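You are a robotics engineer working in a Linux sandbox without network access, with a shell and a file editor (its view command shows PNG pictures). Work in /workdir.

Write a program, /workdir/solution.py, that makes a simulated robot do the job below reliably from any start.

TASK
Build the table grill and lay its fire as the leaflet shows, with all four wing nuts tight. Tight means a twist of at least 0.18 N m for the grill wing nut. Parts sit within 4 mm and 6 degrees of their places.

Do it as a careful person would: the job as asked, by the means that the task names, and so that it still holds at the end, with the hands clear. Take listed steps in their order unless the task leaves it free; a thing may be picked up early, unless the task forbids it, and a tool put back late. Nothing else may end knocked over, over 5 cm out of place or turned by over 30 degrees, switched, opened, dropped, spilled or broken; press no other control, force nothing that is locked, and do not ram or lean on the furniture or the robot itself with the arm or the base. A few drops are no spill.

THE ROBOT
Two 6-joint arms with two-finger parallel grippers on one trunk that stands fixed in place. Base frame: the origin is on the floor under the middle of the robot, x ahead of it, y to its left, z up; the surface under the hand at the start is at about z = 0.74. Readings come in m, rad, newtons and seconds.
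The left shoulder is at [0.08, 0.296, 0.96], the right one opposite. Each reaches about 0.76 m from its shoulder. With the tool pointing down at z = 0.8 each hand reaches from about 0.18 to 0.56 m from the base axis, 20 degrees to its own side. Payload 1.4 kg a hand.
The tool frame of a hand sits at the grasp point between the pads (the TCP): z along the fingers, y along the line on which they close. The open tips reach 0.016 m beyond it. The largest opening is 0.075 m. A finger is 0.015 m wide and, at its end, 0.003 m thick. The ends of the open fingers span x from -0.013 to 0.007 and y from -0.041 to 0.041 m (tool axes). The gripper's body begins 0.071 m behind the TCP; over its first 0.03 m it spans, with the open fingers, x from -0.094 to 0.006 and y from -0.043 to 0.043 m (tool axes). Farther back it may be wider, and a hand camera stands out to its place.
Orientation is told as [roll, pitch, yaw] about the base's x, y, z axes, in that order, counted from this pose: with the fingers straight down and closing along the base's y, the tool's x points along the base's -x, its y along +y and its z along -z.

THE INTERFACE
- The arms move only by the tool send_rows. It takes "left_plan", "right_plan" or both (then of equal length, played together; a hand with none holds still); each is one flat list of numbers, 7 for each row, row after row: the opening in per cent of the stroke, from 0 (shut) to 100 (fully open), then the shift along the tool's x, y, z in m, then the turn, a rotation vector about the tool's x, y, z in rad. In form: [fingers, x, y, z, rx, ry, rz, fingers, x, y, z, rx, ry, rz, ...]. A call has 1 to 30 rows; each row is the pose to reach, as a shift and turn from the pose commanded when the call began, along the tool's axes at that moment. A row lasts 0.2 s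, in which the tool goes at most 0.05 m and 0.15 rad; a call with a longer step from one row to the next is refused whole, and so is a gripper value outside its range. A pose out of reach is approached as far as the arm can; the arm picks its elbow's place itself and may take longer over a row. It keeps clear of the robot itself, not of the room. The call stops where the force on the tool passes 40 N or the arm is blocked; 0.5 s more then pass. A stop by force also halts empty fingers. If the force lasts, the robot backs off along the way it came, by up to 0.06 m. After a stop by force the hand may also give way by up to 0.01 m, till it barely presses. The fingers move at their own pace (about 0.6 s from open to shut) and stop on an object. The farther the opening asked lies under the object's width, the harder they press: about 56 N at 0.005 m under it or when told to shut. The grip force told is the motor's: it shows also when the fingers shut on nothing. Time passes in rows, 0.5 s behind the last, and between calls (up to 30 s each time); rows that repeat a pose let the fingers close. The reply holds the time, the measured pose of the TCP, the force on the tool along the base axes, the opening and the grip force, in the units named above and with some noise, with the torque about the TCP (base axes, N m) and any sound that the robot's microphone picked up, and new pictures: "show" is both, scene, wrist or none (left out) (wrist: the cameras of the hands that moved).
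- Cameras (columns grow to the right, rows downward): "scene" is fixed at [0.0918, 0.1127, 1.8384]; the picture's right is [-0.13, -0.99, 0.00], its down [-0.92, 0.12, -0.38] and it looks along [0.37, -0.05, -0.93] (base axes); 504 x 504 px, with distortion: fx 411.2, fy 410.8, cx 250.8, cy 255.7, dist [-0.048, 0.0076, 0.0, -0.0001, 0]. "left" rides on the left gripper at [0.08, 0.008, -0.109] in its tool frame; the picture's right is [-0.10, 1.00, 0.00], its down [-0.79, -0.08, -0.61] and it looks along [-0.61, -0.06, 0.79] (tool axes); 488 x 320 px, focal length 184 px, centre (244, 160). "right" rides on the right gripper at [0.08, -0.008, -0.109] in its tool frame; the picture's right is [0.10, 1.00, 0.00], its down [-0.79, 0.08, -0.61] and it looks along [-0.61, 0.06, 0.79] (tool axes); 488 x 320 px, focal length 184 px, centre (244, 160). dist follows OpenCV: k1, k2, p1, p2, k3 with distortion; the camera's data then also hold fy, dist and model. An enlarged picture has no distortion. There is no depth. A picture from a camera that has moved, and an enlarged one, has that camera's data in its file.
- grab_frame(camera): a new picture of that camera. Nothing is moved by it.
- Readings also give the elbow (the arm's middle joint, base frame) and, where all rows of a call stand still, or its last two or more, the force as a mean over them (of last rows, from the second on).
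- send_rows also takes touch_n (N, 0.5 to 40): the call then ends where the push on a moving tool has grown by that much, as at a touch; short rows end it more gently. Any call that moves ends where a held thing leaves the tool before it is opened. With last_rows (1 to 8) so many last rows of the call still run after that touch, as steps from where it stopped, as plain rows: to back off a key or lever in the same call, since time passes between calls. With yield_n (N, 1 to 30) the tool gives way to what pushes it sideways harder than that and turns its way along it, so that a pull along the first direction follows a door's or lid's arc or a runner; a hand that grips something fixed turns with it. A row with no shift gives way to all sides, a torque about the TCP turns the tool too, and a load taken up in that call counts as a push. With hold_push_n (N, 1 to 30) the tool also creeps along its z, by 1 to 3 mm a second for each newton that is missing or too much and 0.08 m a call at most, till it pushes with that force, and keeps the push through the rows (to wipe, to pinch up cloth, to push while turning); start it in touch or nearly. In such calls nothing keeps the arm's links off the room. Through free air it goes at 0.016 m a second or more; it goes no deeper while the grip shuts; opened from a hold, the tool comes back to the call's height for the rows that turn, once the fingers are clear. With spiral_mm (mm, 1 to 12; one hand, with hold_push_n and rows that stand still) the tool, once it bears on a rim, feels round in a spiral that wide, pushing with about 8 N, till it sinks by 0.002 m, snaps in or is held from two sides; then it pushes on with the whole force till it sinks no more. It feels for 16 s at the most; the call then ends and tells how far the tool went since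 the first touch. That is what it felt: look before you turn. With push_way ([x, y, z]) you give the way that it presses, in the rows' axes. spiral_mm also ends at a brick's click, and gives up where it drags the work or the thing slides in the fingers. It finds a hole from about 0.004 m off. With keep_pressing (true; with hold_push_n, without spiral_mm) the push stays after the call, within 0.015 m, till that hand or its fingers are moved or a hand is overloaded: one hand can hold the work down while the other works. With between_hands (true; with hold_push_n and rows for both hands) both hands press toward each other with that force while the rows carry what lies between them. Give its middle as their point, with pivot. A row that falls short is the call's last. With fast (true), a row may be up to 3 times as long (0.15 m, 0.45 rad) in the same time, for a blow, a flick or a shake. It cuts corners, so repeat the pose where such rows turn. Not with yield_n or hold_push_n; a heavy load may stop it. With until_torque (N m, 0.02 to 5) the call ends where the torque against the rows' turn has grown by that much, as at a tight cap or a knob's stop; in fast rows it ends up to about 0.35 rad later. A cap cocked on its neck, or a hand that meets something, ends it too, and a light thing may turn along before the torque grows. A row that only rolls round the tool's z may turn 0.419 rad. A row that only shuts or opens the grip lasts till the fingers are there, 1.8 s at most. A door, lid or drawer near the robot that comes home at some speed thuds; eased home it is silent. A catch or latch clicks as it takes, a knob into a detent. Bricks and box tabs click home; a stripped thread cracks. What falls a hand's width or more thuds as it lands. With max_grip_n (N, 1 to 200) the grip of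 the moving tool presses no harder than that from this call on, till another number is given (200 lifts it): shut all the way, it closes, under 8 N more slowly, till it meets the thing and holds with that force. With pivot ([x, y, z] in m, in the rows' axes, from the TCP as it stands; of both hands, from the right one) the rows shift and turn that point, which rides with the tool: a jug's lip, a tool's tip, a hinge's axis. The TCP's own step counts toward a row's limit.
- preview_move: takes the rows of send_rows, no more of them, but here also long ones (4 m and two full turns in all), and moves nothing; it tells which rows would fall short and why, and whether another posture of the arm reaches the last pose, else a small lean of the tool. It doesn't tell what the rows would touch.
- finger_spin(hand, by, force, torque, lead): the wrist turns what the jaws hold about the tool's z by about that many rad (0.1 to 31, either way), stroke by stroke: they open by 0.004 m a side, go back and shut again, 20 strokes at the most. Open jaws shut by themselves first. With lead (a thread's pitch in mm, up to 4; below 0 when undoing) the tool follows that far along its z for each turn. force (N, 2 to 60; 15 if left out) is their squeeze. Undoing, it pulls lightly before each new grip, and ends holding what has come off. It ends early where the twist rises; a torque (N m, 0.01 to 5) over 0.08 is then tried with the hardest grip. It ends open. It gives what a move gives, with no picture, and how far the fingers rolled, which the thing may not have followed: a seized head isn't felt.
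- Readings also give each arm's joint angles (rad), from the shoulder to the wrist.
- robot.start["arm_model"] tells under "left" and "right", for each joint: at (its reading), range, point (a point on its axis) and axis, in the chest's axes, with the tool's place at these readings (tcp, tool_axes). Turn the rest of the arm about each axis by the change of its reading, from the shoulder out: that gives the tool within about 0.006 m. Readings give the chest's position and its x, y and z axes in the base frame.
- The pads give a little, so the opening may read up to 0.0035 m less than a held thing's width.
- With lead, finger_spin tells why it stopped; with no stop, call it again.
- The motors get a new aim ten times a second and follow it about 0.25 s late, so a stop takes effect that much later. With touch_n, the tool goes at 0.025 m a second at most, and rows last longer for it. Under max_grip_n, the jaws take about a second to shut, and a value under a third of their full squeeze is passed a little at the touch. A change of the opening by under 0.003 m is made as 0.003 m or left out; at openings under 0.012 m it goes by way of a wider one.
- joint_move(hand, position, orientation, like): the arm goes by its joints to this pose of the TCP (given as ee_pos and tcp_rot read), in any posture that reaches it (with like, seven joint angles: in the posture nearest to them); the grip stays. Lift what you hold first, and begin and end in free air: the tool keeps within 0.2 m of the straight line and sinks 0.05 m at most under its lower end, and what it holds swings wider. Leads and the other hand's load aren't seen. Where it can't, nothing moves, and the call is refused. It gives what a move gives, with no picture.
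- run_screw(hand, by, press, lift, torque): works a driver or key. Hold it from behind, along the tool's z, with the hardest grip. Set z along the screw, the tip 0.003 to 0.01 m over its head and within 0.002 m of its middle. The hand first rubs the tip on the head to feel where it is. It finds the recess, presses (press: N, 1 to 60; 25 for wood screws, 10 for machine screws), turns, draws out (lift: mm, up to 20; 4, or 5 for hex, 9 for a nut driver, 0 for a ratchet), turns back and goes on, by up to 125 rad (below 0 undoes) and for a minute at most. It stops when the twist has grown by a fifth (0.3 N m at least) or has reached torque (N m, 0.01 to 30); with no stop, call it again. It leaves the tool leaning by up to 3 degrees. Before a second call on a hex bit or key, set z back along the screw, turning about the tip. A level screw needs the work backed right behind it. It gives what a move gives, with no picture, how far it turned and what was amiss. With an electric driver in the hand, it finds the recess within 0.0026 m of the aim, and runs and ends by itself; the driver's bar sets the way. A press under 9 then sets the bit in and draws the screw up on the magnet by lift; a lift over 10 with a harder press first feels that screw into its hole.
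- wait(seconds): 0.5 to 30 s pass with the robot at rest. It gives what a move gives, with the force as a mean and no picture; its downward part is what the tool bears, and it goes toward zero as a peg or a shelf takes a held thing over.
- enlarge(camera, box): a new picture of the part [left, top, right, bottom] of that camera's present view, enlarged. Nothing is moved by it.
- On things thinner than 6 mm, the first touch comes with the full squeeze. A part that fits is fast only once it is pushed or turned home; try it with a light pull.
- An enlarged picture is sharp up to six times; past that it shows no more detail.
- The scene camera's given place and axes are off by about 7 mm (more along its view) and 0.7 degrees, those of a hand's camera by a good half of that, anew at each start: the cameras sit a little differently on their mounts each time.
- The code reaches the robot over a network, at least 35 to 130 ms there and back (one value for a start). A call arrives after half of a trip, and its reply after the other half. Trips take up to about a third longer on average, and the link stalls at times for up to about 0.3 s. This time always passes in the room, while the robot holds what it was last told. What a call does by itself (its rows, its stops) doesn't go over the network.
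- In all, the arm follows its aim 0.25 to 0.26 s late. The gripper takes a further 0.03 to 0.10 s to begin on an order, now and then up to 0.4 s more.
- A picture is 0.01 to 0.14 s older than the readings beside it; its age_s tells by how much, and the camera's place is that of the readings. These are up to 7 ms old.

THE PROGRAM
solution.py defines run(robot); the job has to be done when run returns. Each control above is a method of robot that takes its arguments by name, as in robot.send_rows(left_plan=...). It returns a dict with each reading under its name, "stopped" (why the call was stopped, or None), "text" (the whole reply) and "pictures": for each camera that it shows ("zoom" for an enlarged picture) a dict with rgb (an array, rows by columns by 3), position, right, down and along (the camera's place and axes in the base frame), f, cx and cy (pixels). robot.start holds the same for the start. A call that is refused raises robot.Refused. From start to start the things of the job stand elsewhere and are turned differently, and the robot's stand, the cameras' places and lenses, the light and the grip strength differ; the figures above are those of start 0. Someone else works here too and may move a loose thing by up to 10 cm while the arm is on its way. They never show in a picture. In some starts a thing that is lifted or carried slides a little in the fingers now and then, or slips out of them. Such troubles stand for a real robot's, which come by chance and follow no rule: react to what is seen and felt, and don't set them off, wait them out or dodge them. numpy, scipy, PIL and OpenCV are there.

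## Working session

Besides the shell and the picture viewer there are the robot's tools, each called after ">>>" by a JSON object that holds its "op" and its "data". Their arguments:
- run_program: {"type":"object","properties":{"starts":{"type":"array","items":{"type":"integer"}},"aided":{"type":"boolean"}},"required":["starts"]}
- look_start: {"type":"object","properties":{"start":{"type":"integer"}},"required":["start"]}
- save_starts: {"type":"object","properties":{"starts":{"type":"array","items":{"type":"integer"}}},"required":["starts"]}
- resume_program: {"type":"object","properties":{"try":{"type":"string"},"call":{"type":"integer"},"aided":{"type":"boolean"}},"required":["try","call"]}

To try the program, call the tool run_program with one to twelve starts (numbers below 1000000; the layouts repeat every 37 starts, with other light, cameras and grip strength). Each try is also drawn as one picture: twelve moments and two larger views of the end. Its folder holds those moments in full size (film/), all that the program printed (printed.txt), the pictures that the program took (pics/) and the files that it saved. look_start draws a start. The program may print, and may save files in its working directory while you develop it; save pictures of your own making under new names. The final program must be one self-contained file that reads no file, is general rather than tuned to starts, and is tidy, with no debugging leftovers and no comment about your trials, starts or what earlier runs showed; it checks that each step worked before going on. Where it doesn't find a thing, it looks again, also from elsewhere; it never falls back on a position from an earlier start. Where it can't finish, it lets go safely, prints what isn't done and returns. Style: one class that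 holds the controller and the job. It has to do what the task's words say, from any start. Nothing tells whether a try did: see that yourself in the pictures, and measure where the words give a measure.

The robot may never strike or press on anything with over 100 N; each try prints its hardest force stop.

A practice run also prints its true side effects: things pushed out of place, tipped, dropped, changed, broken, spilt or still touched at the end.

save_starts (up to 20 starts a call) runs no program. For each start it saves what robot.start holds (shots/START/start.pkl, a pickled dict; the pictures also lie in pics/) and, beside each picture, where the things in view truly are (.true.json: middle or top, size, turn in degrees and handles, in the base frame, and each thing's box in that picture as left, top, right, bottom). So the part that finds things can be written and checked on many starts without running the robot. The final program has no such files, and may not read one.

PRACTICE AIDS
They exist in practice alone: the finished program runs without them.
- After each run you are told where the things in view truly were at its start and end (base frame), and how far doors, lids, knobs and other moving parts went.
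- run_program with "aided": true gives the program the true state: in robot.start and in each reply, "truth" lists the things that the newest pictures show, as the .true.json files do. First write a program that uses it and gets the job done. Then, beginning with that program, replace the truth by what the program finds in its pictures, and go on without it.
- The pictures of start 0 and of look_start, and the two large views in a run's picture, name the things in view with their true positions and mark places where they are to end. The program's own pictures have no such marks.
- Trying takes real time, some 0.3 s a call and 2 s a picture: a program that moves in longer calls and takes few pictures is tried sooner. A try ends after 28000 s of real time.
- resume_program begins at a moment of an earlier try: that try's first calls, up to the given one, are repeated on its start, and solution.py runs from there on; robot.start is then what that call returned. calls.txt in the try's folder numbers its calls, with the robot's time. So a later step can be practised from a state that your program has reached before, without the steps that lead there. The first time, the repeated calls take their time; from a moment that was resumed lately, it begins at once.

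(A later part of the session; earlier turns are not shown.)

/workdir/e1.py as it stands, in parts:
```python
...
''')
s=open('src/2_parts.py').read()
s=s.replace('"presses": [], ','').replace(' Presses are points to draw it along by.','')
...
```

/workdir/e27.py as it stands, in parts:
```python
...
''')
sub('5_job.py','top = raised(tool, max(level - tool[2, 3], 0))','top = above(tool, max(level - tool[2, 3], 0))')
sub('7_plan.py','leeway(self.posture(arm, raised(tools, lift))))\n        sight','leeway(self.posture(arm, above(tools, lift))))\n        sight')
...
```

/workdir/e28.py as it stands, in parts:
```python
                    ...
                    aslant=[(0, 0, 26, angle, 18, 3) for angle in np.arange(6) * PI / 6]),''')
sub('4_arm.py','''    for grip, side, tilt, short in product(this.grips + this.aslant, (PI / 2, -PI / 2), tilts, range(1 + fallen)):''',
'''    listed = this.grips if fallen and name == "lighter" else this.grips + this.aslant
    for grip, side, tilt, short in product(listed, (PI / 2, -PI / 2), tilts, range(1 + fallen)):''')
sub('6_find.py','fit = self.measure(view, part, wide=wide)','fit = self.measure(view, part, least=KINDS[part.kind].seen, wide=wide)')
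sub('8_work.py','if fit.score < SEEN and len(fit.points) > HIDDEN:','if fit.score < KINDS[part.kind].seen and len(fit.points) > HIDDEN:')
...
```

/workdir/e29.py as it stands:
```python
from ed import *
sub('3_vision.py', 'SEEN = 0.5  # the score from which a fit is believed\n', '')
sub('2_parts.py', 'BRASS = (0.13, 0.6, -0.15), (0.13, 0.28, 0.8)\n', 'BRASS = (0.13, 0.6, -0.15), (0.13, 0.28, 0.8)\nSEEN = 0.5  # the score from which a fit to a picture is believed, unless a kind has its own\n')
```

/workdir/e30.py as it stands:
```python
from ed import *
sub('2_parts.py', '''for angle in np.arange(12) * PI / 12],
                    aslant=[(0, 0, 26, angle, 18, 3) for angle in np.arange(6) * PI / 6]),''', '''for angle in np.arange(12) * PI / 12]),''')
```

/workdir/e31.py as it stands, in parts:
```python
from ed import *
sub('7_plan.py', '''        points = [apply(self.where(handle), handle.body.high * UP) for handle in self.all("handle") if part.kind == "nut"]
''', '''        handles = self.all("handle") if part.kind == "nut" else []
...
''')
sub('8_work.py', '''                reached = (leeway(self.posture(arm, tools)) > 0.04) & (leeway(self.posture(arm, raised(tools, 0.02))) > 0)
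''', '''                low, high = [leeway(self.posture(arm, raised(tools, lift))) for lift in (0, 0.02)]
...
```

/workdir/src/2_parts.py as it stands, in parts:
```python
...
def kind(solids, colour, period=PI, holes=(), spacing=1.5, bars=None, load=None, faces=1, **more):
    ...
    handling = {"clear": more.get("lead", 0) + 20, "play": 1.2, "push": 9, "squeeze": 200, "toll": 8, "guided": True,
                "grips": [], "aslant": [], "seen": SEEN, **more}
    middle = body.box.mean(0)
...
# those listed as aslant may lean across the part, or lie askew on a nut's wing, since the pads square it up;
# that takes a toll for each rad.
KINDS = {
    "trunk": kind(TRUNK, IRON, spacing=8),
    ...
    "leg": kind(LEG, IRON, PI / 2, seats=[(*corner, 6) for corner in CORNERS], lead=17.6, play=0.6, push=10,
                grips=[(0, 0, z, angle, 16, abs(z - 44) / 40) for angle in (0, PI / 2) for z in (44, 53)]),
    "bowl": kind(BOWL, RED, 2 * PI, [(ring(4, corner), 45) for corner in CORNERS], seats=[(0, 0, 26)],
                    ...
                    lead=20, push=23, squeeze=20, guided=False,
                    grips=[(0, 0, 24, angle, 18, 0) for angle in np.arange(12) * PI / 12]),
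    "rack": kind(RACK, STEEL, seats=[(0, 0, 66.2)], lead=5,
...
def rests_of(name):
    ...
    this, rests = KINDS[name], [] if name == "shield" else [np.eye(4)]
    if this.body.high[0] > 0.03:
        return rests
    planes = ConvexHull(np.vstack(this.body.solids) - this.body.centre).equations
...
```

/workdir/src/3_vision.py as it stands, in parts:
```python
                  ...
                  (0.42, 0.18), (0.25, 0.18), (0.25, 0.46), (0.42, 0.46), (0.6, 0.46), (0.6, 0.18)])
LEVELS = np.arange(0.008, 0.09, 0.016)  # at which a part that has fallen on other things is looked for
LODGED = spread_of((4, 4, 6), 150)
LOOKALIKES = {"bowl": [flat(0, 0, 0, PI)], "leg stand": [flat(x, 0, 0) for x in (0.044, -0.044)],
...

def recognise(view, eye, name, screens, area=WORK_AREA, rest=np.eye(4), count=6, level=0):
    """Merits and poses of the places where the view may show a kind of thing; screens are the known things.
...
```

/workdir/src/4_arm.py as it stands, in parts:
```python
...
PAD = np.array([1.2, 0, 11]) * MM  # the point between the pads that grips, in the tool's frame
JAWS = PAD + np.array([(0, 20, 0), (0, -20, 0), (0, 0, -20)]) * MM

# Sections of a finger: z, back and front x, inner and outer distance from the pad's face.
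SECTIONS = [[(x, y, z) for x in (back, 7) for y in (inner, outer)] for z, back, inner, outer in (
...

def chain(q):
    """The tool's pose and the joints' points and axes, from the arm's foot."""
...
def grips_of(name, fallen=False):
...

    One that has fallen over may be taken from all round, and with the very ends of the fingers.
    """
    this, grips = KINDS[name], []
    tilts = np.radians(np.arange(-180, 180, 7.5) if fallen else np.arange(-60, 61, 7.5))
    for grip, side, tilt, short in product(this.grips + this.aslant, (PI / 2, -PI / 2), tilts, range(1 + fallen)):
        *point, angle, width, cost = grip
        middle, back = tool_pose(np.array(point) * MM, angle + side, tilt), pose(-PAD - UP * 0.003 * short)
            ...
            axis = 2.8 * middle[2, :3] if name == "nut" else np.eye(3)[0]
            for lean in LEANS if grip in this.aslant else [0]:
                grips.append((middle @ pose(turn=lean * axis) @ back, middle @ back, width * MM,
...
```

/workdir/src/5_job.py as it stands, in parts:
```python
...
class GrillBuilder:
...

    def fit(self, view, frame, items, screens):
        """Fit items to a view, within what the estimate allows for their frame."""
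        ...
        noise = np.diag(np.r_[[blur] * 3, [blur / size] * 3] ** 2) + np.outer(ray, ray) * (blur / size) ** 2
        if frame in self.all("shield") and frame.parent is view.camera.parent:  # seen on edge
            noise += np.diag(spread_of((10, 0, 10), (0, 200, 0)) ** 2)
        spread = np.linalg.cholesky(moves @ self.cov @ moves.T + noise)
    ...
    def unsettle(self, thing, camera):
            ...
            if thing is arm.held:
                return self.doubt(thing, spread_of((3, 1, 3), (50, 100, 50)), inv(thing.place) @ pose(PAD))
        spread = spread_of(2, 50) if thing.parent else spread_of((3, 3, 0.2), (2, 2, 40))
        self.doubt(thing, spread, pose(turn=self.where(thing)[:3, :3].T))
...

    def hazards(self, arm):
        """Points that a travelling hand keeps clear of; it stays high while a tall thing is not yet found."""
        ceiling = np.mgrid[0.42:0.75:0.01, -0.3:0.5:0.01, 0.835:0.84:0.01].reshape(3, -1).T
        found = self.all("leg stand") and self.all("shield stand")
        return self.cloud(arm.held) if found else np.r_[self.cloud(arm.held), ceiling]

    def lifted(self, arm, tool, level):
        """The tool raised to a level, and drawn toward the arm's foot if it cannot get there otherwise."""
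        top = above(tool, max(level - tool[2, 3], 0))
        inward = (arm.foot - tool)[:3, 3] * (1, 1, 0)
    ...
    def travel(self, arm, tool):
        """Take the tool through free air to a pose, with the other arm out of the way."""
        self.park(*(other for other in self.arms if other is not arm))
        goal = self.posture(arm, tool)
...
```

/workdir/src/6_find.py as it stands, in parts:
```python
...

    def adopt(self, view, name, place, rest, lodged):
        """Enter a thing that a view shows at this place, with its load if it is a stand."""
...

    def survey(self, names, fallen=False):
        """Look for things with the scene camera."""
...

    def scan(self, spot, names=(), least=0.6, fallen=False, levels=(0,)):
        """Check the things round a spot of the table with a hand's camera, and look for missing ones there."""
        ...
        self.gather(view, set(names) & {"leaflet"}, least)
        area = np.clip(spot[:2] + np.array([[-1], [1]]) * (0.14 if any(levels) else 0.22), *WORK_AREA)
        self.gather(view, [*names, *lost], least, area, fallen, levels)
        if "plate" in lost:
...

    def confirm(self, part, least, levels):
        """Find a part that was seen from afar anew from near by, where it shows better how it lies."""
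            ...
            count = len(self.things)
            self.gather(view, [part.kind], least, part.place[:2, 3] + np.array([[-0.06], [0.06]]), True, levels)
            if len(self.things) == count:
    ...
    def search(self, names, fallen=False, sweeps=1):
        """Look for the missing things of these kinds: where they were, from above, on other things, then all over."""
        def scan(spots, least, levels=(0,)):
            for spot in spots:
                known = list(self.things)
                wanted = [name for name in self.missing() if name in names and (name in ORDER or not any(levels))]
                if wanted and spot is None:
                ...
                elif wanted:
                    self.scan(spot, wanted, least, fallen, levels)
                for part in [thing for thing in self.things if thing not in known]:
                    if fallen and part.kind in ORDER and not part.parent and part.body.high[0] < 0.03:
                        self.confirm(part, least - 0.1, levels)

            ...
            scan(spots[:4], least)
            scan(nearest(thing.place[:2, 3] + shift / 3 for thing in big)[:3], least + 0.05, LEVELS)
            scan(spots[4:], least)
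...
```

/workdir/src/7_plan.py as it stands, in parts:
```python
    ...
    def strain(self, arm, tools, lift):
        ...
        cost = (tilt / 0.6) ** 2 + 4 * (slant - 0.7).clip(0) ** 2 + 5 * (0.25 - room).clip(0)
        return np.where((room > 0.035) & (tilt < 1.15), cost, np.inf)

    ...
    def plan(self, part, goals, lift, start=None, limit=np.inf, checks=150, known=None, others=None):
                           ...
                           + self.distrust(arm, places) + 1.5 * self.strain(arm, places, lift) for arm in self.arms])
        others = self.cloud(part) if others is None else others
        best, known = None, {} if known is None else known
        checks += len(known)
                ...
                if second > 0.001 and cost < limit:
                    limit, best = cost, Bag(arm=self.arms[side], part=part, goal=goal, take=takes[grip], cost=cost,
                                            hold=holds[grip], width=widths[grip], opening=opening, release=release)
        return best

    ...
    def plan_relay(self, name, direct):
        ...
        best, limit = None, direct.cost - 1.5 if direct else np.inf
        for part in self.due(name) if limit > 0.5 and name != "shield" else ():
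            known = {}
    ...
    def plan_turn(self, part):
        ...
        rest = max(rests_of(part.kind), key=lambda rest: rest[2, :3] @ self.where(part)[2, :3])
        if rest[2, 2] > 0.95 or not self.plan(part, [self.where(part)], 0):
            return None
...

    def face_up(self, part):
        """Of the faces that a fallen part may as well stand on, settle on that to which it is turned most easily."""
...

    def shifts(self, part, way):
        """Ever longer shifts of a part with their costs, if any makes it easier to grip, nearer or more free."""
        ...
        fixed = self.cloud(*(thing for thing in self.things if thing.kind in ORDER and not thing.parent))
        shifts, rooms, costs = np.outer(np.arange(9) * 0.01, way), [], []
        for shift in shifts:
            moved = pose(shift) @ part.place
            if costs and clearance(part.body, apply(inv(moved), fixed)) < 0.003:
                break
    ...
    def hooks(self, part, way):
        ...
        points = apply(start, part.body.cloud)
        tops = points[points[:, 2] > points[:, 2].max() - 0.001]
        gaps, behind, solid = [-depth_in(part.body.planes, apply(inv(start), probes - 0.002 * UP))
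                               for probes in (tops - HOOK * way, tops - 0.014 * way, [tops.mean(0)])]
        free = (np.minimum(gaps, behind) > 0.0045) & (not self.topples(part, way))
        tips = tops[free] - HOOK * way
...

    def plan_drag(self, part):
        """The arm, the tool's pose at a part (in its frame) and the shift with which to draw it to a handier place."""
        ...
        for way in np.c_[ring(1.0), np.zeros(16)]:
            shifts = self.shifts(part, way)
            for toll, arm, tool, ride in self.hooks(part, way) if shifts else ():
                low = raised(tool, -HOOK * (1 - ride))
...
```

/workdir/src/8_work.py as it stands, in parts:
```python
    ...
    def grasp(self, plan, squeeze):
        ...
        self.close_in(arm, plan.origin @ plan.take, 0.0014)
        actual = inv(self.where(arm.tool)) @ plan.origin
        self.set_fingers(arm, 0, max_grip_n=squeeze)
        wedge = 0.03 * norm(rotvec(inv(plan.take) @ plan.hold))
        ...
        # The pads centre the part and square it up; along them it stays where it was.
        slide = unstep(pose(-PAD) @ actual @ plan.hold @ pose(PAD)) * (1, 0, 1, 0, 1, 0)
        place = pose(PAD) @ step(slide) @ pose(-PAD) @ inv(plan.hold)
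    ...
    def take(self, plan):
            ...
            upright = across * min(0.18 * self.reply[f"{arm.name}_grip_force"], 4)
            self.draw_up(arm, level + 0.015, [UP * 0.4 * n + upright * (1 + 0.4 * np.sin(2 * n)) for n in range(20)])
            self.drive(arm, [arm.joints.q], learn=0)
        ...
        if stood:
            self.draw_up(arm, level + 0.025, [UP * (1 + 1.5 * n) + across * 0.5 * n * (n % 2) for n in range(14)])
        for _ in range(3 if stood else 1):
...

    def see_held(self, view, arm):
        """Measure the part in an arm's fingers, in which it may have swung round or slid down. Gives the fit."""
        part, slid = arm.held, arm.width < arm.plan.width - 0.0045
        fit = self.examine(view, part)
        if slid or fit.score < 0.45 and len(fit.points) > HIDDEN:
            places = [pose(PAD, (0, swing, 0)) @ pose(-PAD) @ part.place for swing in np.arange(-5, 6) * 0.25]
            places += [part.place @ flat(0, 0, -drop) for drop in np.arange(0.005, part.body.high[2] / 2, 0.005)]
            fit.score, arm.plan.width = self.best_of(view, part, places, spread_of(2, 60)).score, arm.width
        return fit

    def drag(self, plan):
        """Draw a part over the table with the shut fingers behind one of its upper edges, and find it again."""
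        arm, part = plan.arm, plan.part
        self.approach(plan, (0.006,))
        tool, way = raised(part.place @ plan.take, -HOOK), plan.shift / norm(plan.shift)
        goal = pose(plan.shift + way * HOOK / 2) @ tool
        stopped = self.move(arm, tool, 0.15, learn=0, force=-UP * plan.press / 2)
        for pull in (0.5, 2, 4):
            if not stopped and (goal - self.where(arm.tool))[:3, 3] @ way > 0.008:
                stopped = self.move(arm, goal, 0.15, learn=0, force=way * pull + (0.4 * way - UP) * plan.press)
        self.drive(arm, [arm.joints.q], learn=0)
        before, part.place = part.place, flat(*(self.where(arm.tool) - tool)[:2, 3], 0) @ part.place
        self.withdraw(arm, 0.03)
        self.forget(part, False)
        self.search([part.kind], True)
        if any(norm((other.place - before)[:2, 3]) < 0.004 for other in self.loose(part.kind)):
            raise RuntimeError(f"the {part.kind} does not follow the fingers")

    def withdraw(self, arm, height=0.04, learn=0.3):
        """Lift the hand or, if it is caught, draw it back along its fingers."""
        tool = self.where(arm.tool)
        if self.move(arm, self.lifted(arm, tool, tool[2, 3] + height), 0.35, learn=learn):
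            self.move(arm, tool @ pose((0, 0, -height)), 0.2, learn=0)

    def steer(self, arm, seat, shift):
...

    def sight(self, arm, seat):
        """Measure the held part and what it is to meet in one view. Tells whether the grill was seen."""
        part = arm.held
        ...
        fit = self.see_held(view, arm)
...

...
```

```bash
cd /workdir && sed -n '/^def shape/,/^def hidden/p' src/1_geometry.py; grep -n "levels\|LEVELS\|level=" src/[1-8]_*.py src/dev_base.py | cut -c1-60 | wc -l; sed -n 1,22p src/1_geometry.py
```

```text
def shape(solids, holes=(), spacing=1.5):
    """Half-spaces, points along the real edges and inner points of a union of convex solids.

    A hole is an outline and a height: its rim is drawn on a face that looks up.
    """
    faces, edges = [], []
    for corners in solids:
        hull = ConvexHull(corners * MM)
        faces.append(np.unique(hull.equations.round(7), axis=0))
        for i, neighbours in enumerate(hull.neighbors):
            for k, j in enumerate(neighbours):
                first, second = hull.equations[i, :3], hull.equations[j, :3]
                if i < j and first @ second < 0.9999:
                    edges.append((*hull.points[np.delete(hull.simplices[i], k)], first, second))
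    most = max(len(f) for f in faces)
    planes = np.array([f[np.arange(most) % len(f)] for f in faces])
    solid_edges = len(edges)
    for rim, z in holes:
        rim = np.insert(rim, 2, z, axis=1) * MM
        for a, b in zip(rim, np.roll(rim, 1, 0)):
            inward = rim.mean(0) - (a + b) / 2
            edges.append((a, b, UP, inward / norm(inward)))
    start, end, first, second = np.array(edges).transpose(1, 0, 2)
    length = norm(end - start)
    count = np.maximum(1, (length / (spacing * MM)).round()).astype(int)
    edge = np.repeat(np.arange(len(edges)), count)
    along = np.concatenate([(np.arange(n) + 0.5) / n for n in count])
    points = start[edge] + along[:, None] * (end - start)[edge]
    tangent, first, second = ((end - start) / length[:, None])[edge], first[edge], second[edge]
    # Where solids adjoin, an edge that has matter on half or all of its round is a seam.
    side = np.cross(tangent, first)
    filled = sum(depth_in(planes, points + 0.0002 * (np.cos(a) * first + np.sin(a) * side)) > 0
                 for a in (np.arange(8) + 0.5) * PI / 4)
    soft = (first * second).sum(1) > 0.8
    alone = depth_in(planes, points + 0.0002 * (first + second)) < 0
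    keep = (edge >= solid_edges) | (alone & (soft | (filled != 4)))
    corners = np.vstack(solids) * MM
    low, high = corners.min(0), corners.max(0)
    inner = np.random.default_rng(0).uniform(low, high, (3000, 3))
    inner = np.r_[inner, low + high - inner]
    inner = inner[depth_in(planes, inner) > 0]
    cloud = points[np.unique((points / 0.003).round(), axis=0, return_index=True)[1]]
    return Bag(planes=planes, points=points[keep], tangent=tangent[keep], first=first[keep], second=second[keep],
               soft=soft[keep], span=(length / count)[edge][keep], low=low, high=high, cloud=cloud,
               solids=[s * MM for s in solids], box=block(*zip(low, high)), inner=inner[:40], centre=inner.mean(0))


def clearance(body, points, far=0.03):
    """How far the nearest of the points (in the body's frame) lies outside the body, at most far."""
    near = points[((points > body.low - far) & (points < body.high + far)).all(1)]
    return min(far, -depth_in(body.planes, near).max()) if len(near) else far


def hidden(body, eye, points, margin=-0.00015):
21
"""Builds the table grill and lays its fire.

Every part has a small solid model. The cameras find the parts by fitting the models' edges, and one Kalman
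filter holds the parts' poses together with the errors of the arms and the cameras. Each part is then taken
with a grip that is free of collisions at both ends, steered over its seat by sight, set in and checked.
"""
from contextlib import suppress
from functools import cache
from itertools import islice, product
from types import SimpleNamespace as Bag

import cv2
import numpy as np
from scipy.linalg import block_diag
from scipy.spatial import ConvexHull
from scipy.spatial.transform import Rotation

MM = 0.001
PI = np.pi
TABLE = 0.74
UP = np.array([0.0, 0.0, 1.0])
```

```bash
cd /workdir && cat > e32.py <<'EOF'
from ed import *
# ---- parts
sub('2_parts.py', '''"grips": [], "aslant": [], "seen": SEEN, **more}''', '''"grips": [], "aslant": [], "lying": [], "seen": SEEN, **more}''')
sub('2_parts.py', '''# that takes a toll for each rad.
''', '''# that takes a toll for each rad. Those listed as lying are aslant grips on a part that has fallen over.
''')
sub('2_parts.py', '''for angle in (0, PI / 2) for z in (44, 53)]),''', '''for angle in (0, PI / 2) for z in (44, 53)],
                lying=[(0, 0, 48, angle, 16, 1) for angle in (0, PI / 2)]),''')
sub('2_parts.py', '''grips=[(0, 0, 24, angle, 18, 0) for angle in np.arange(12) * PI / 12]),''',
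 '''grips=[(0, 0, z, angle, 18, (z - 24) / 2) for angle in np.arange(12) * PI / 12 for z in (24, 29)]),''')
sub('2_parts.py', '''    if this.body.high[0] > 0.03:
        return rests''', '''    if rests and this.body.high[0] > 0.03:
        return rests''')
open('src/2_parts.py','a').write('''

def lies_of(name, fallen, lodged):
    """The poses over the origin from which a kind of thing is looked for, and whether it may be askew from each.

    A long part that has fallen may be propped up at one side; a lodged one lies on top of other things.
    """
    if not fallen or name not in ORDER:
        return [(np.eye(4), False)]
    body, rests = KINDS[name].body, rests_of(name)
    if lodged:
        return [(raised(rest, level), True) for rest in rests for level in np.arange(0.008, 0.09, 0.016)]
    lies = [(rest, False) for rest in rests]
    for rest, axis, rise in product(rests, (0, 1), (0.016, -0.016, 0.045, -0.045)):
        length = np.ptp(apply(rest, body.box)[:, 1 - axis])
        if length > 0.07 and (rise > 0 or rest[2, 2] < 0.99 or KINDS[name].period > PI):
            lies.append((grounded(body, (pose(turn=np.eye(3)[axis] * rise / length) @ rest)[:3, :3]), True))
    return lies
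''')
# ---- vision
sub('3_vision.py', '''LEVELS = np.arange(0.008, 0.09, 0.016)  # at which a part that has fallen on other things is looked for
LODGED =''', 'ASKEW =')
cut('3_vision.py', 'def recognise(', None, '''def recognise(view, eye, name, screens, area=WORK_AREA, rest=np.eye(4), count=6, askew=False):
    """Merits and poses of the places where the view may show a kind of thing; screens are the known things.

    One that is askew need not be level, and may lie over these.
    """
    mask, found = covered(view, screens), []
    wood = table_tint(view, eye, mask)
    if askew:
        mask = covered(view, [screen for screen in screens if (eye @ screen[1])[2, 3] > TABLE + 0.1])
    spots = likely_spots(view, eye, name, rest, area, mask, wood, count)
    if name in LOOKALIKES and rest[2, 2] > 0.9:
        spots = [spot @ other for spot in spots[:3] for other in (np.eye(4), *LOOKALIKES[name])]
    spread = spread_of((4, 10 if name == "leaflet" else 4, 1.5), (5, 5, 50 if name == "plate" else 100))
    spread = carry(inv(rest)) @ np.diag(ASKEW if askew else spread)
    for spot in spots:
        fit = Bag(T=inv(eye) @ spot)
        for _ in range(2 if askew else 1):
            fit = align(view, [(KINDS[name].looks, np.eye(4))], fit.T, spread, screens)
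        found.append((fit.score * (0.5 + contrast(view, name, fit.T, mask, wood)), eye @ fit.T))
    return sorted(found, key=lambda pair: -pair[0])
''')
# ---- arm
sub('4_arm.py', '''    One that has fallen over may be taken from all round, and with the very ends of the fingers.
''', '''    One that has fallen over may be taken from all round, and with the very ends of the fingers; these take the
    fallen shield by its long edges.
''')
sub('4_arm.py', '''    for grip, side, tilt, short in product(this.grips + this.aslant, (PI / 2, -PI / 2), tilts, range(1 + fallen)):
''', '''    listed = this.grips + this.aslant + this.lying * fallen
    if fallen and name == "shield":
        listed = []
        for x, face, heading, tilt in product((0, 18, -18), (PI / 2, -PI / 2), (0, PI), tilts[abs(tilts) < 0.9]):
            tool = pose((x * MM, 0, 0.049), (face, 0, 0)) @ pointing(heading, tilt, 0)
            grips.append((tool, tool, 0.058, abs(x) / 18))
    for grip, side, tilt, short in product(listed, (PI / 2, -PI / 2), tilts, range(1 + fallen)):
''')
sub('4_arm.py', "for lean in LEANS if grip in this.aslant else [0]:", "for lean in [0] if grip in this.grips else LEANS:")
sub('4_arm.py', '''def chain(q):''', '''def hand_cloud(width):
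    """Points on a hand, in its tool's frame."""
    return np.vstack([PALM.cloud, *(apply(place, body.cloud) for body, place in zip(FINGERS, finger_places(width)))])


def chain(q):''')
# ---- job
sub('5_job.py', '''        if frame in self.all("shield") and frame.parent is view.camera.parent:  # seen on edge
''', '''        if self.pinched(frame) and frame.parent is view.camera.parent:
''')
sub('5_job.py', '''    def fit(self, view, frame, items, screens):''', '''    def pinched(self, frame):
        """Whether a frame is the shield, held by its faces: its hand sees it on edge, and it can only slide flat."""
        return any(arm.held is frame and frame.kind == "shield" and arm.width < 0.02 for arm in self.arms)

    def fit(self, view, frame, items, screens):''')
sub('5_job.py', '''                return self.doubt(thing, spread_of((3, 1, 3), (50, 100, 50)), inv(thing.place) @ pose(PAD))
''', '''                spread = spread_of((3, 1, 3), (50, 100, 50)) * (ALONG_PADS if self.pinched(thing) else 1)
                return self.doubt(thing, spread, inv(thing.place) @ pose(PAD))
''')
sub('4_arm.py', "JAWS = PAD + np.array([(0, 20, 0), (0, -20, 0), (0, 0, -20)]) * MM\n", "JAWS = PAD + np.array([(0, 20, 0), (0, -20, 0), (0, 0, -20)]) * MM\nALONG_PADS = np.array([1, 0, 1, 0, 1, 0])  # the parts of a step that lie in the plane of the pads\n")
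cut('5_job.py', '    def hazards(self, arm):', '    def lifted(', '''    def hazards(self, arm):
        """Points that a travelling hand keeps clear of; it stays high while a tall thing is not yet found."""
        clouds = [apply(self.where(other.tool), hand_cloud(other.width)) for other in self.arms
                  if other is not arm and other.held]
        if not (self.all("leg stand") and self.all("shield stand")):
            clouds.append(np.mgrid[0.42:0.75:0.01, -0.3:0.5:0.01, 0.835:0.84:0.01].reshape(3, -1).T)
        return np.vstack([self.cloud(arm.held), *clouds])

''')
sub('5_job.py', '''        """Take the tool through free air to a pose, with the other arm out of the way."""
        self.park(*(other for other in self.arms if other is not arm))''', '''        """Take the tool through free air to a pose, with the other arm out of the way unless it holds a part."""
        self.park(*(other for other in self.arms if other is not arm and not other.held))''')
# ---- find
cut('6_find.py', '    def adopt(', '    def survey(', '''    def adopt(self, view, name, place, rest, askew):
        """Enter a thing that a view shows at this place, with its load if it is a stand."""
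        thing, upright = self.add_thing(name, None, place, 1.5 * ASKEW), place @ inv(rest)
        if not askew:
            self.lay(thing, flat(*upright[:2, 3], TABLE, yaw_of(upright)) @ rest, 12)
        if KINDS[name].load:
            self.stock(thing)
        self.measure(view, thing, least=0.2)
        self.sites.append(upright[:2, 3])
        if name == "plate":
            self.plate = thing

    def gather(self, view, names, least, area=WORK_AREA, fallen=False, lodged=False):
        """Enter those missing things of these kinds that a view shows; with fallen, however they lie."""
        for name in [name for name in self.missing() if name in names]:
            eye, screens, found = self.where(view.camera), self.screens(view.camera), []
            phantoms, count = [old.place for old in self.phantoms if old.kind == name], self.missing().get(name, 0)
            for rest, askew in lies_of(name, fallen, lodged):
                for merit, place in recognise(view, eye, name, screens, area, rest, 2 * (count + 2 - askew), askew):
                    errors = sum(norm((old - place)[:2, 3]) + norm((old - place)[2, :3]) / 8 < 0.025 for old in phantoms)
                    found.append((merit - 0.12 * min(errors, 2) - 0.07 * askew, place, rest, askew))
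            for merit, place, rest, askew in sorted(found, key=lambda find: 0.1 * (find[2][2, 2] < 0.7) - find[0]):
                if merit > least and name in self.missing() and self.possible(name, place, askew):
                    if merit * exposure(view, name, inv(eye) @ place, self.screens(view.camera)) > least:
                        self.adopt(view, name, place, rest, askew)
            for stand in self.all(f"{name} stand"):
                self.stock(stand, view)

    def possible(self, name, place, askew):
        """Whether a kind of thing can be at a place: within reach, in no other thing and, if askew, held up."""
        body = KINDS[name].body
        points = apply(place, np.r_[body.cloud, body.inner])
        gap = min(clearance(body, apply(inv(place), self.cloud())),
                  *(clearance(thing.body, apply(inv(self.where(thing)), points)) for thing in self.things))
        near = self.distance(place[:3, 3]) < 0.7 + body.high[:2].max()
        return near and gap > -0.006 and not (askew and abs(min(gap, points[:, 2].min() - TABLE)) > 0.006)

''')
sub('6_find.py', 'least=0.6, fallen=False, levels=(0,)):', 'least=0.6, fallen=False, lodged=False):')
sub('6_find.py', '(0.14 if any(levels) else 0.22)', '(0.14 if lodged else 0.22)')
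sub('6_find.py', 'least, area, fallen, levels)', 'least, area, fallen, lodged)')
sub('6_find.py', 'def confirm(self, part, least, levels):', 'def confirm(self, part, least, lodged):')
sub('6_find.py', 'np.array([[-0.06], [0.06]]), True, levels)', 'np.array([[-0.06], [0.06]]), True, lodged)')
sub('6_find.py', 'def scan(spots, least, levels=(0,)):', 'def scan(spots, least, lodged=False):')
sub('6_find.py', '(name in ORDER or not any(levels))]', '(name in ORDER or not lodged)]')
sub('6_find.py', 'self.scan(spot, wanted, least, fallen, levels)', 'self.scan(spot, wanted, least, fallen, lodged)')
sub('6_find.py', 'self.confirm(part, least - 0.1, levels)', 'self.confirm(part, least - 0.1, lodged)')
sub('6_find.py', '[:3], least + 0.05, LEVELS)', '[:3], least, True)')
# ---- plan
sub('7_plan.py', '''        return np.where((room > 0.035) & (tilt < 1.15), cost, np.inf)''', '''        return np.where((room > 0.035) & (tilt < 1.15), cost, np.inf)''')
sub('7_plan.py', '''        others = self.cloud(part) if others is None else others
        best, known''', '''        totals[[arm.held is not None for arm in self.arms]] = np.inf
        others = self.cloud(part) if others is None else others
        best, known''')
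sub('7_plan.py', '''                    limit, best = cost, Bag(arm=self.arms[side], part=part, goal=goal, take=takes[grip], cost=cost,
                                            hold=holds[grip], width=widths[grip], opening=opening, release=release)
''', '''                    limit = cost
                    best = Bag(arm=self.arms[side], part=part, goal=goal, seat=None, cost=cost, take=takes[grip],
                               hold=holds[grip], width=widths[grip], opening=opening, release=release)
''')
sub('7_plan.py', '''        if rest[2, 2] > 0.95 or not self.plan(part, [self.where(part)], 0):''', '''        if rest[2, 2] > 0.95 or part.kind == "shield" or not self.plan(part, [self.where(part)], 0):''')
sub('7_plan.py', '''    def face_up(self, part):''', '''    def plan_handover(self, giver):
        """The plan for the other hand to take the shield from one that holds it by its edges, and where they meet."""
        part, plans = giver.held, []
        for seat in self.seats(part.kind)[0]:
            goal = self.goal(part.kind, seat)
            hand = apply(goal @ inv(part.place), hand_cloud(STROKE))
            plan = self.plan(part, [goal], KINDS[part.kind].clear * MM, goal, others=np.r_[self.cloud(part), hand])
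            if plan:
                plan.seat = seat
                plans.append(plan)
        spots = np.array([flat(x, 0, TABLE + 0.2, yaw) @ pose(turn=(roll, 0, 0)) @ pose(-part.body.centre)
                          for x in (0.36, 0.42, 0.48) for yaw in np.arange(24) * PI / 12
                          for roll in np.arange(-5, 6) * PI / 12])
        for plan in sorted(plans, key=lambda plan: plan.cost):
            hands = [(giver, spots @ inv(part.place) @ pose(-back * UP)) for back in (0, HOVER)]
            hands += [(plan.arm, spots @ raised(plan.take, back)) for back in (0, HOVER)]
            room = np.min([leeway(self.posture(arm, tools)) for arm, tools in hands], 0)
            apart = sum(-arm.side * tools[:, 1, 2] for arm, tools in hands)
            best = np.argmax(np.where(room > 0.04, apart + 5 * room.clip(0, 0.3), -np.inf))
            if room[best] > 0.04:
                plan.spot = spots[best]
                return plan
        raise RuntimeError("the shield cannot be passed to the other hand")

    def face_up(self, part):''')
sub('7_plan.py', '''    def shifts(self, part, way):''', '''    def shifts(self, part, way, stride):''')
sub('7_plan.py', '''        shifts, rooms, costs = np.outer(np.arange(9) * 0.01, way), [], []
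''', '''        shifts, rooms, costs = np.outer(np.arange(9) * stride, way), [], []
        least = min(0.003, clearance(part.body, apply(inv(part.place), fixed)) - 0.002)
''')
sub('7_plan.py', "apply(inv(moved), fixed)) < 0.003:", "apply(inv(moved), fixed)) < least:")
sub('7_plan.py', '''        tops = points[points[:, 2] > points[:, 2].max() - 0.001]
''', '''        heights = points @ (start[:3, 1] * np.sign(start[2, 1]) if part.kind == "shield" else UP)
        tops = points[heights > heights.max() - 0.001]
''')
sub('7_plan.py', "(np.minimum(gaps, behind) > 0.0045) & (not", "(np.minimum(gaps, behind) > 0.0045) & (tops[:, 2] > TABLE + 0.006) & (not")
sub('7_plan.py', "def plan_drag(self, part):", "def plan_drag(self, part, stride=0.01):")
sub('7_plan.py', "shifts = self.shifts(part, way)\n", "shifts = self.shifts(part, way, stride)\n")
# ---- work
sub('8_work.py', '''        actual = inv(self.where(arm.tool)) @ plan.origin
''', '''        if part.kind == "shield" and plan.width > 0.02:  # its edges are so low that the fingers must bear on the table
            self.drive(arm, [arm.joints.q], learn=0, force=4 * self.where(arm.tool)[:3, 2] * (0, 0, 1))
        actual = inv(self.where(arm.tool)) @ plan.origin
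''')
sub('8_work.py', "* (1, 0, 1, 0, 1, 0)", "* ALONG_PADS")
sub('8_work.py', "self.draw_up(arm, level + 0.015,", "self.draw_up(arm, level + 0.012,")
sub('8_work.py', "for n in range(14)])", "for n in range(18)])")
cut('8_work.py', '    def see_held(', '    def drag(', '''    def see_held(self, view, arm):
        """Measure the part in an arm's fingers, in which it may have swung round or slid down. Gives the fit."""
        part, slid = arm.held, arm.width < arm.plan.width - 0.0045
        if self.pinched(part) and view.camera is arm.camera:
            return self.measure(view, part)
        fit = self.examine(view, part)
        if slid or fit.score < 0.45 and len(fit.points) > HIDDEN:
            places = [pose(PAD, (0, swing, 0)) @ pose(-PAD) @ part.place for swing in np.arange(-5, 6) * 0.25]
            places += [part.place @ flat(0, 0, -drop) for drop in np.arange(0.005, part.body.high[2] / 2, 0.005)]
            spread = spread_of(2, 60) * (ALONG_PADS if self.pinched(part) else 1)
            fit.score = self.best_of(view, part, [*places, inv(arm.plan.hold)], spread).score
            arm.plan.width = arm.width
        return fit

    def hand_over(self, giver):
        """Pass the shield to the other hand. Gives that hand's plan."""
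        plan = self.plan_handover(giver)
        taker, part = plan.arm, plan.part
        self.travel(giver, plan.spot @ inv(part.place))
        self.see_held(self.picture_of(giver.camera, self.corners(part)), giver)
        taker.opening = plan.opening
        self.travel(taker, self.where(part) @ raised(plan.take, HOVER))
        for back in (0.026, 0):
            self.measure(self.picture_of(taker.camera, self.corners(part), 0.02), part)
            tool = self.where(part) @ raised(plan.take, back)
            self.move(taker, tool, 0.3)
            self.settle(taker, tool, JAWS, 0.003)
        self.grasp(plan, KINDS[part.kind].squeeze)
        giver.held, giver.bias = None, giver.empty_bias
        self.set_fingers(giver, STROKE)
        self.move(giver, self.where(giver.tool) @ pose(-HOVER * UP), 0.3)
        return plan

''')
cut('8_work.py', '    def sight(', '    def offset(', '''    def sight(self, arm, seat):
        """Measure the held part and what it is to meet in one view. Tells whether the grill was seen."""
        part = arm.held
        view = self.picture_of(arm.camera, self.corners(part, self.plate))
        fit = None if self.pinched(part) else self.see_held(view, arm)
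        seen = self.measure(view, self.plate, least=0.45, wide=True).score > 0.45
        seen |= any([self.measure(view, guide).score > 0.6 for guide in self.guides(part.kind, seat)])
        if self.pinched(part):
            for camera in self.arms[arm.side > 0].camera, self.scene:
                side = self.picture_of(camera, self.corners(part, self.plate), 0.015, zoom=5)
                if self.measure(side, self.plate, least=0.45, wide=True).score > 0.45:
                    if self.see_held(side, arm).score > SEEN:
                        self.see_held(view, arm)
                        return seen
            fit = self.see_held(view, arm)
        if fit.score < 0.4 and len(fit.points) > HIDDEN:
            raise RuntimeError(f"the {part.kind} is not seen in the fingers")
        return seen

''')
cut('8_work.py', '    def hover(', '    def lower(', '''    def hover(self, plan, shift):
        """Line the held part up at this shift from its seat."""
        arm, part = plan.arm, plan.part
        foot, play = apply(part.place, part.body.box[:4]), KINDS[part.kind].play * MM
        self.move(arm, self.steer(arm, plan.seat, shift), speed=0.3)
        for _ in range(2):
            self.sight(arm, plan.seat)
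            tool = self.steer(arm, plan.seat, shift)
            if self.settle(arm, tool, foot, play, 0.3, 3):
                return
            if self.miss(arm, tool, foot, 0.3) > 0.007:
                raise RuntimeError(f"the {part.kind} is caught over its place")
        self.settle(arm, tool, foot, play + 0.0007, 0.3, 4)

''')
sub('8_work.py', '''        self.take(plan)
        for left in range(10''', '''        self.take(plan)
        if plan.seat is None:
            plan = self.hand_over(plan.arm)
        for left in range(10''')
sub('8_work.py', '''        plan = self.plan_step(name)
        relay = self.plan_relay(name, plan)
''', '''        fallen = next((part for part in self.loose("shield") if name == "shield" and part.parent is None), None)
        plan = self.plan(fallen, [fallen.place], 0) if fallen else self.plan_step(name)
        relay = name != "shield" and self.plan_relay(name, plan)
''')
sub('7_plan.py', ''' if limit > 0.5 and name != "shield" else ():''', ''' if limit > 0.5 else ():''')
sub('8_work.py', '''        drag = next(filter(None, map(self.plan_drag, hard)), None)
''', '''        strides = (0.01,) if plan or relay else (0.01, 0.025)
        drag = next(filter(None, (self.plan_drag(part, stride) for stride in strides for part in hard)), None)
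''')
sub('dev_base.py', "'up %.2f'%place[2,2],'lodged'*int(lodged))", "'up',place[2,:3]*100,'askew'*int(lodged))")
EOF
python3 e32.py; python3 mk.py; awk 'length>120{print FILENAME": "FNR": "length}' src/[1-8]_*.py; grep -n "LODGED\|levels" src/[1-8]_*.py
cat > t69.py <<'EOF'
# re-run gather on recorded views after a slip
from ld import *
import time,re
def ck(run,n):
    import os
    return max(k for k in (int(f[:-4]) for f in os.listdir(f'runs/{run}/ck')) if k<=n)
def test(run,name,n0,count=6,lodged=False):
    L=[l for l in open(f'runs/{run}/log.txt') if l[0].isdigit() and int(l.split()[0])>=n0]
    import os
    ns=sorted(int(f[:4]) for f in os.listdir(f'runs/{run}/o') if int(f[:4])>n0)[:count]; ims=[]
    for n in ns:
        g=load(run,ck(run,n0))
        ref=[l for l in L if 'FORGET '+name in l][0]; nm=' '.join(ref.split()[3:5])
        g.things=[t for t in g.things if t.name!=nm]
        t=tile(run,n); pos=np.array(t['position'])
        calls=[l for l in open(f'runs/{run}/calls.log') if int(l.split()[0])<n][-1]
        arm=None if pos[2]>1.5 else g.arms['right' in calls.split('}')[0]]
        for a in g.arms:
            a.parked=a is not arm; a.width=.075
            if a.parked: a.joints.q=np.array([1.5*a.side,.2,.15,-.35,-.55*a.side,-1.9*a.side])
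        v=view_at(g,run,n,arm); area=WORK_AREA
        if arm:
            spot=np.array(re.findall(r'-?[\d.]+',[l for l in L if ' scan ' in l and int(l.split()[0])<n][-1].split('[')[1]),float)*MM
            for th in g.things[1:]:
                if th.parent is None and norm(th.place[:2,3]-spot)<.2 and th.kind!='leaflet': g.measure(v,th,least=.55,wide=True)
            area=np.clip(spot+np.array([[-.22],[.22]]),*WORK_AREA)
        res=[]; old=lib.recognise
        def rec(*a):
            r=old(*a); res.extend((m,a[-1]) for m,p in r[:1]); return r
        lib.recognise=rec; t0=time.time(); k=len(g.things); g.gather(v,[name],.6,area,True,lodged); lib.recognise=old
        print(n,arm and arm.name,'%.0fs'%(time.time()-t0),' '.join('%.2f'%m for m,a in res),[(apply(g.where(t),t.body.centre)*1000,g.where(t)[2,:3]*100,t.parent is not None,'%.1f'%(apply(g.where(t),t.body.cloud)[:,2].min()*1000-740)) for t in g.things[k:]])
        if g.things[k:]: pickle.dump((g.things[k].place),open(f'/tmp/pl_{run}_{n}.pkl','wb'))
if __name__=='__main__':
    a=sys.argv; test(a[1],a[2],int(a[3]),int(a[4]))
EOF
(timeout 400 python3 t69.py 061_start53 bowl 526 4 > /tmp/o1; timeout 400 python3 t69.py 061_start43 leg 734 1 >> /tmp/o1) & (timeout 400 python3 t69.py 061_start54 shield 1719 4;  timeout 400 python3 t69.py 061_start45 shield 2464 4; timeout 400 python3 t69.py 061_start38 shield 1758 3) ; wait; cat /tmp/o1
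```

```text
src/6_find.py: 58: 121
src/3_vision.py:239:    levels = [(points[:, 2] / (2 * cell)).round().astype(int) for points in (edges, inner)]
src/3_vision.py:240:    fields = {k: edge_field(layer(view, eye, tints, TABLE + 2 * cell * k, bounds, cell)) for k in set(levels[0])}
src/3_vision.py:242:    colours = {k: np.nan_to_num(layer(view, eye, alike, TABLE + 2 * cell * k, bounds, cell)) for k in set(levels[1])}
src/3_vision.py:255:        edge = sum(window(fields[k], p) * phase for k, p, phase in zip(levels[0], apply(turn, edges), phases)).real
src/3_vision.py:256:        colour = sum(window(colours[k], p) for k, p in zip(levels[1], apply(turn, inner)))
1728 left 6s 0.56 1.02 0.73 0.60 0.56 0.61 0.82 0.61 0.52 [(array([674. , 109.5, 755.1]), array([ -0.5, -95. ,  31.1]), False, '-0.6')]
1735 None 24s 0.90 0.91 0.74 0.80 0.64 0.91 0.90 0.25 0.51 [(array([680.7, 110. , 741.5]), array([   0., -100.,    0.]), False, '-0.0')]
1741 left 6s 0.50 0.96 0.53 0.66 0.65 0.56 0.49 0.68 0.51 [(array([673.7, 109.3, 753.5]), array([ -0.1, -94.9,  31.6]), False, '-2.1')]
1747 left 7s 0.57 0.91 0.73 0.82 0.57 0.54 0.88 0.65 0.29 []
2473 right 6s 0.50 0.96 0.88 0.27 0.37 0.97 0.59 0.00 0.41 [(array([673.6, -62.1, 750.6]), array([-18.9, -98.1,   4.4]), False, '-3.0')]
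2480 None 25s 0.44 0.62 0.39 0.41 0.37 0.78 0.76 0.74 0.00 [(array([669.5, -57.6, 748.2]), array([-20.9, -97.8,   2. ]), False, '-5.5')]
2486 right 6s 0.54 0.94 0.92 0.43 0.38 1.00 0.63 0.76 0.00 [(array([675. , -61.5, 749.3]), array([-18.5, -98.2,   4.2]), False, '-4.1')]
2492 right 6s 0.47 0.91 0.97 0.47 0.36 0.97 0.61 0.00 0.00 [(array([677.3, -64.1, 748.9]), array([-19.3, -98. ,   4.6]), False, '-5.1')]
1767 right 7s 0.76 0.89 0.88 0.73 0.38 0.87 0.88 0.81 0.68 [(array([315.2, -42.5, 742.1]), array([  3.5, -99.5,  -8.9]), False, '-1.2')]
1774 right 7s 0.39 0.42 0.22 0.36 0.38 0.15 0.44 0.28 0.20 []
1780 right 7s 0.75 0.92 0.92 0.74 0.39 0.91 0.92 0.83 0.69 [(array([315.4, -42.3, 741.8]), array([  2.7, -99.5,  -9.4]), False, '-1.4')]
535 left 12s 0.45 0.82 0.82 0.82 0.46 0.81 0.82 0.44 0.82 [(array([510.7, 336.6, 772. ]), array([ 0.1, 10.2, 99.5]), False, '0.5')]
551 left 11s 0.45 0.84 0.84 0.45 0.47 0.84 0.84 0.84 0.84 [(array([510.3, 336. , 770.8]), array([ 0.4, 10.5, 99.4]), False, '-1.1')]
563 left 9s 0.58 0.86 0.86 0.86 0.86 0.86 0.86 0.51 0.57 [(array([509.4, 335.5, 771.2]), array([ 0.8, 11.4, 99.3]), False, '-1.5')]
569 left 10s 0.20 0.27 0.23 0.28 0.22 0.26 0.24 0.21 0.24 []
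743 left 3s 0.85 0.79 0.88 0.48 0.38 [(array([597. , 100.7, 747.9]), array([100.,  -0.,  -0.]), False, '-0.0')]
```

```bash
cd /workdir && wc src/*.py && ls *.py *.sh | tr '\n' ' ' && awk 'length>120{print FILENAME": "FNR}' src/*.py
```

```text
   191   1010   7434 src/1_geometry.py
   175   1757  11130 src/2_parts.py
   311   2238  16685 src/3_vision.py
   218   1638  11091 src/4_arm.py
   419   2543  22464 src/5_job.py
   218   1490  12970 src/6_find.py
   289   2289  18268 src/7_plan.py
   571   3440  30457 src/8_work.py
   137    585   9209 src/dev_base.py
     5     19    321 src/dev_cal.py
     4     23    704 src/dev_show.py
    23     69   1623 src/dev_x1.py
    23     68    916 src/dev_x10.py
    29    102   2135 src/dev_x11.py
    21     65    842 src/dev_x12.py
    19     65   1179 src/dev_x13.py
    21     72   1370 src/dev_x14.py
    19     64   1334 src/dev_x2.py
     3     10    168 src/dev_x3.py
    20     58    978 src/dev_x4.py
    18     47   1065 src/dev_x5.py
    15     78    899 src/dev_x6.py
    27     93   1585 src/dev_x7.py
     3      8    102 src/dev_x8.py
    12     42    752 src/dev_x9.py
  2791  17873 155681 total
C.sh E.sh L.sh S.sh b1.py b2.py b3.py b4.py b5.py b6.py b7.py bench.py closeups.py crop.py dev.py dev2.py e1.py e10.py e11.py e12.py e13.py e14.py e15.py e2.py e20.py e21.py e22.py e23.py e24.py e25.py e26.py e27.py e28.py e29.py e3.py e30.py e31.py e32.py e4.py e5.py e6.py e7.py e8.py e9.py ed.py ev.sh geo.py kin.py ld.py lg.sh lib.py mk.py mont.py ov.py parfit.py parts.py solution.py sv.py t1.py t10.py t11.py t12.py t13.py t14.py t15.py t16.py t17.py t18.py t19.py t2.py t20.py t21.py t22.py t23.py t24.py t25.py t26.py t27.py t28.py t29.py t3.py t30.py t31.py t32.py t33.py t34.py t35.py t4.py t40.py t41.py t42.py t43.py t44.py t45.py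 t46.py t47.py t48.py t49.py t5.py t50.py t51.py t52.py t53.py t54.py t55.py t56.py t57.py t58.py t59.py t6.py t60.py t61.py t62.py t63.py t64.py t65.py t66.py t67.py t68.py t69.py t7.py t8.py t9.py viz.py src/6_find.py: 58
src/dev_base.py: 5
src/dev_base.py: 15
src/dev_base.py: 18
src/dev_base.py: 25
src/dev_base.py: 29
src/dev_base.py: 34
src/dev_base.py: 58
src/dev_base.py: 63
src/dev_base.py: 70
src/dev_base.py: 71
src/dev_base.py: 76
src/dev_base.py: 78
src/dev_base.py: 81
src/dev_base.py: 85
src/dev_base.py: 87
src/dev_base.py: 88
src/dev_base.py: 89
src/dev_base.py: 118
src/dev_base.py: 121
src/dev_base.py: 132
src/dev_cal.py: 3
src/dev_show.py: 2
src/dev_show.py: 3
src/dev_x1.py: 3
src/dev_x1.py: 20
src/dev_x10.py: 16
src/dev_x10.py: 22
src/dev_x11.py: 2
src/dev_x11.py: 8
src/dev_x11.py: 21
src/dev_x11.py: 26
src/dev_x13.py: 8
src/dev_x14.py: 2
src/dev_x14.py: 10
src/dev_x14.py: 12
src/dev_x14.py: 18
src/dev_x2.py: 3
src/dev_x2.py: 14
src/dev_x5.py: 4
src/dev_x5.py: 16
src/dev_x6.py: 9
src/dev_x6.py: 14
src/dev_x7.py: 9
src/dev_x7.py: 10
src/dev_x7.py: 18
src/dev_x7.py: 24
src/dev_x9.py: 4
```

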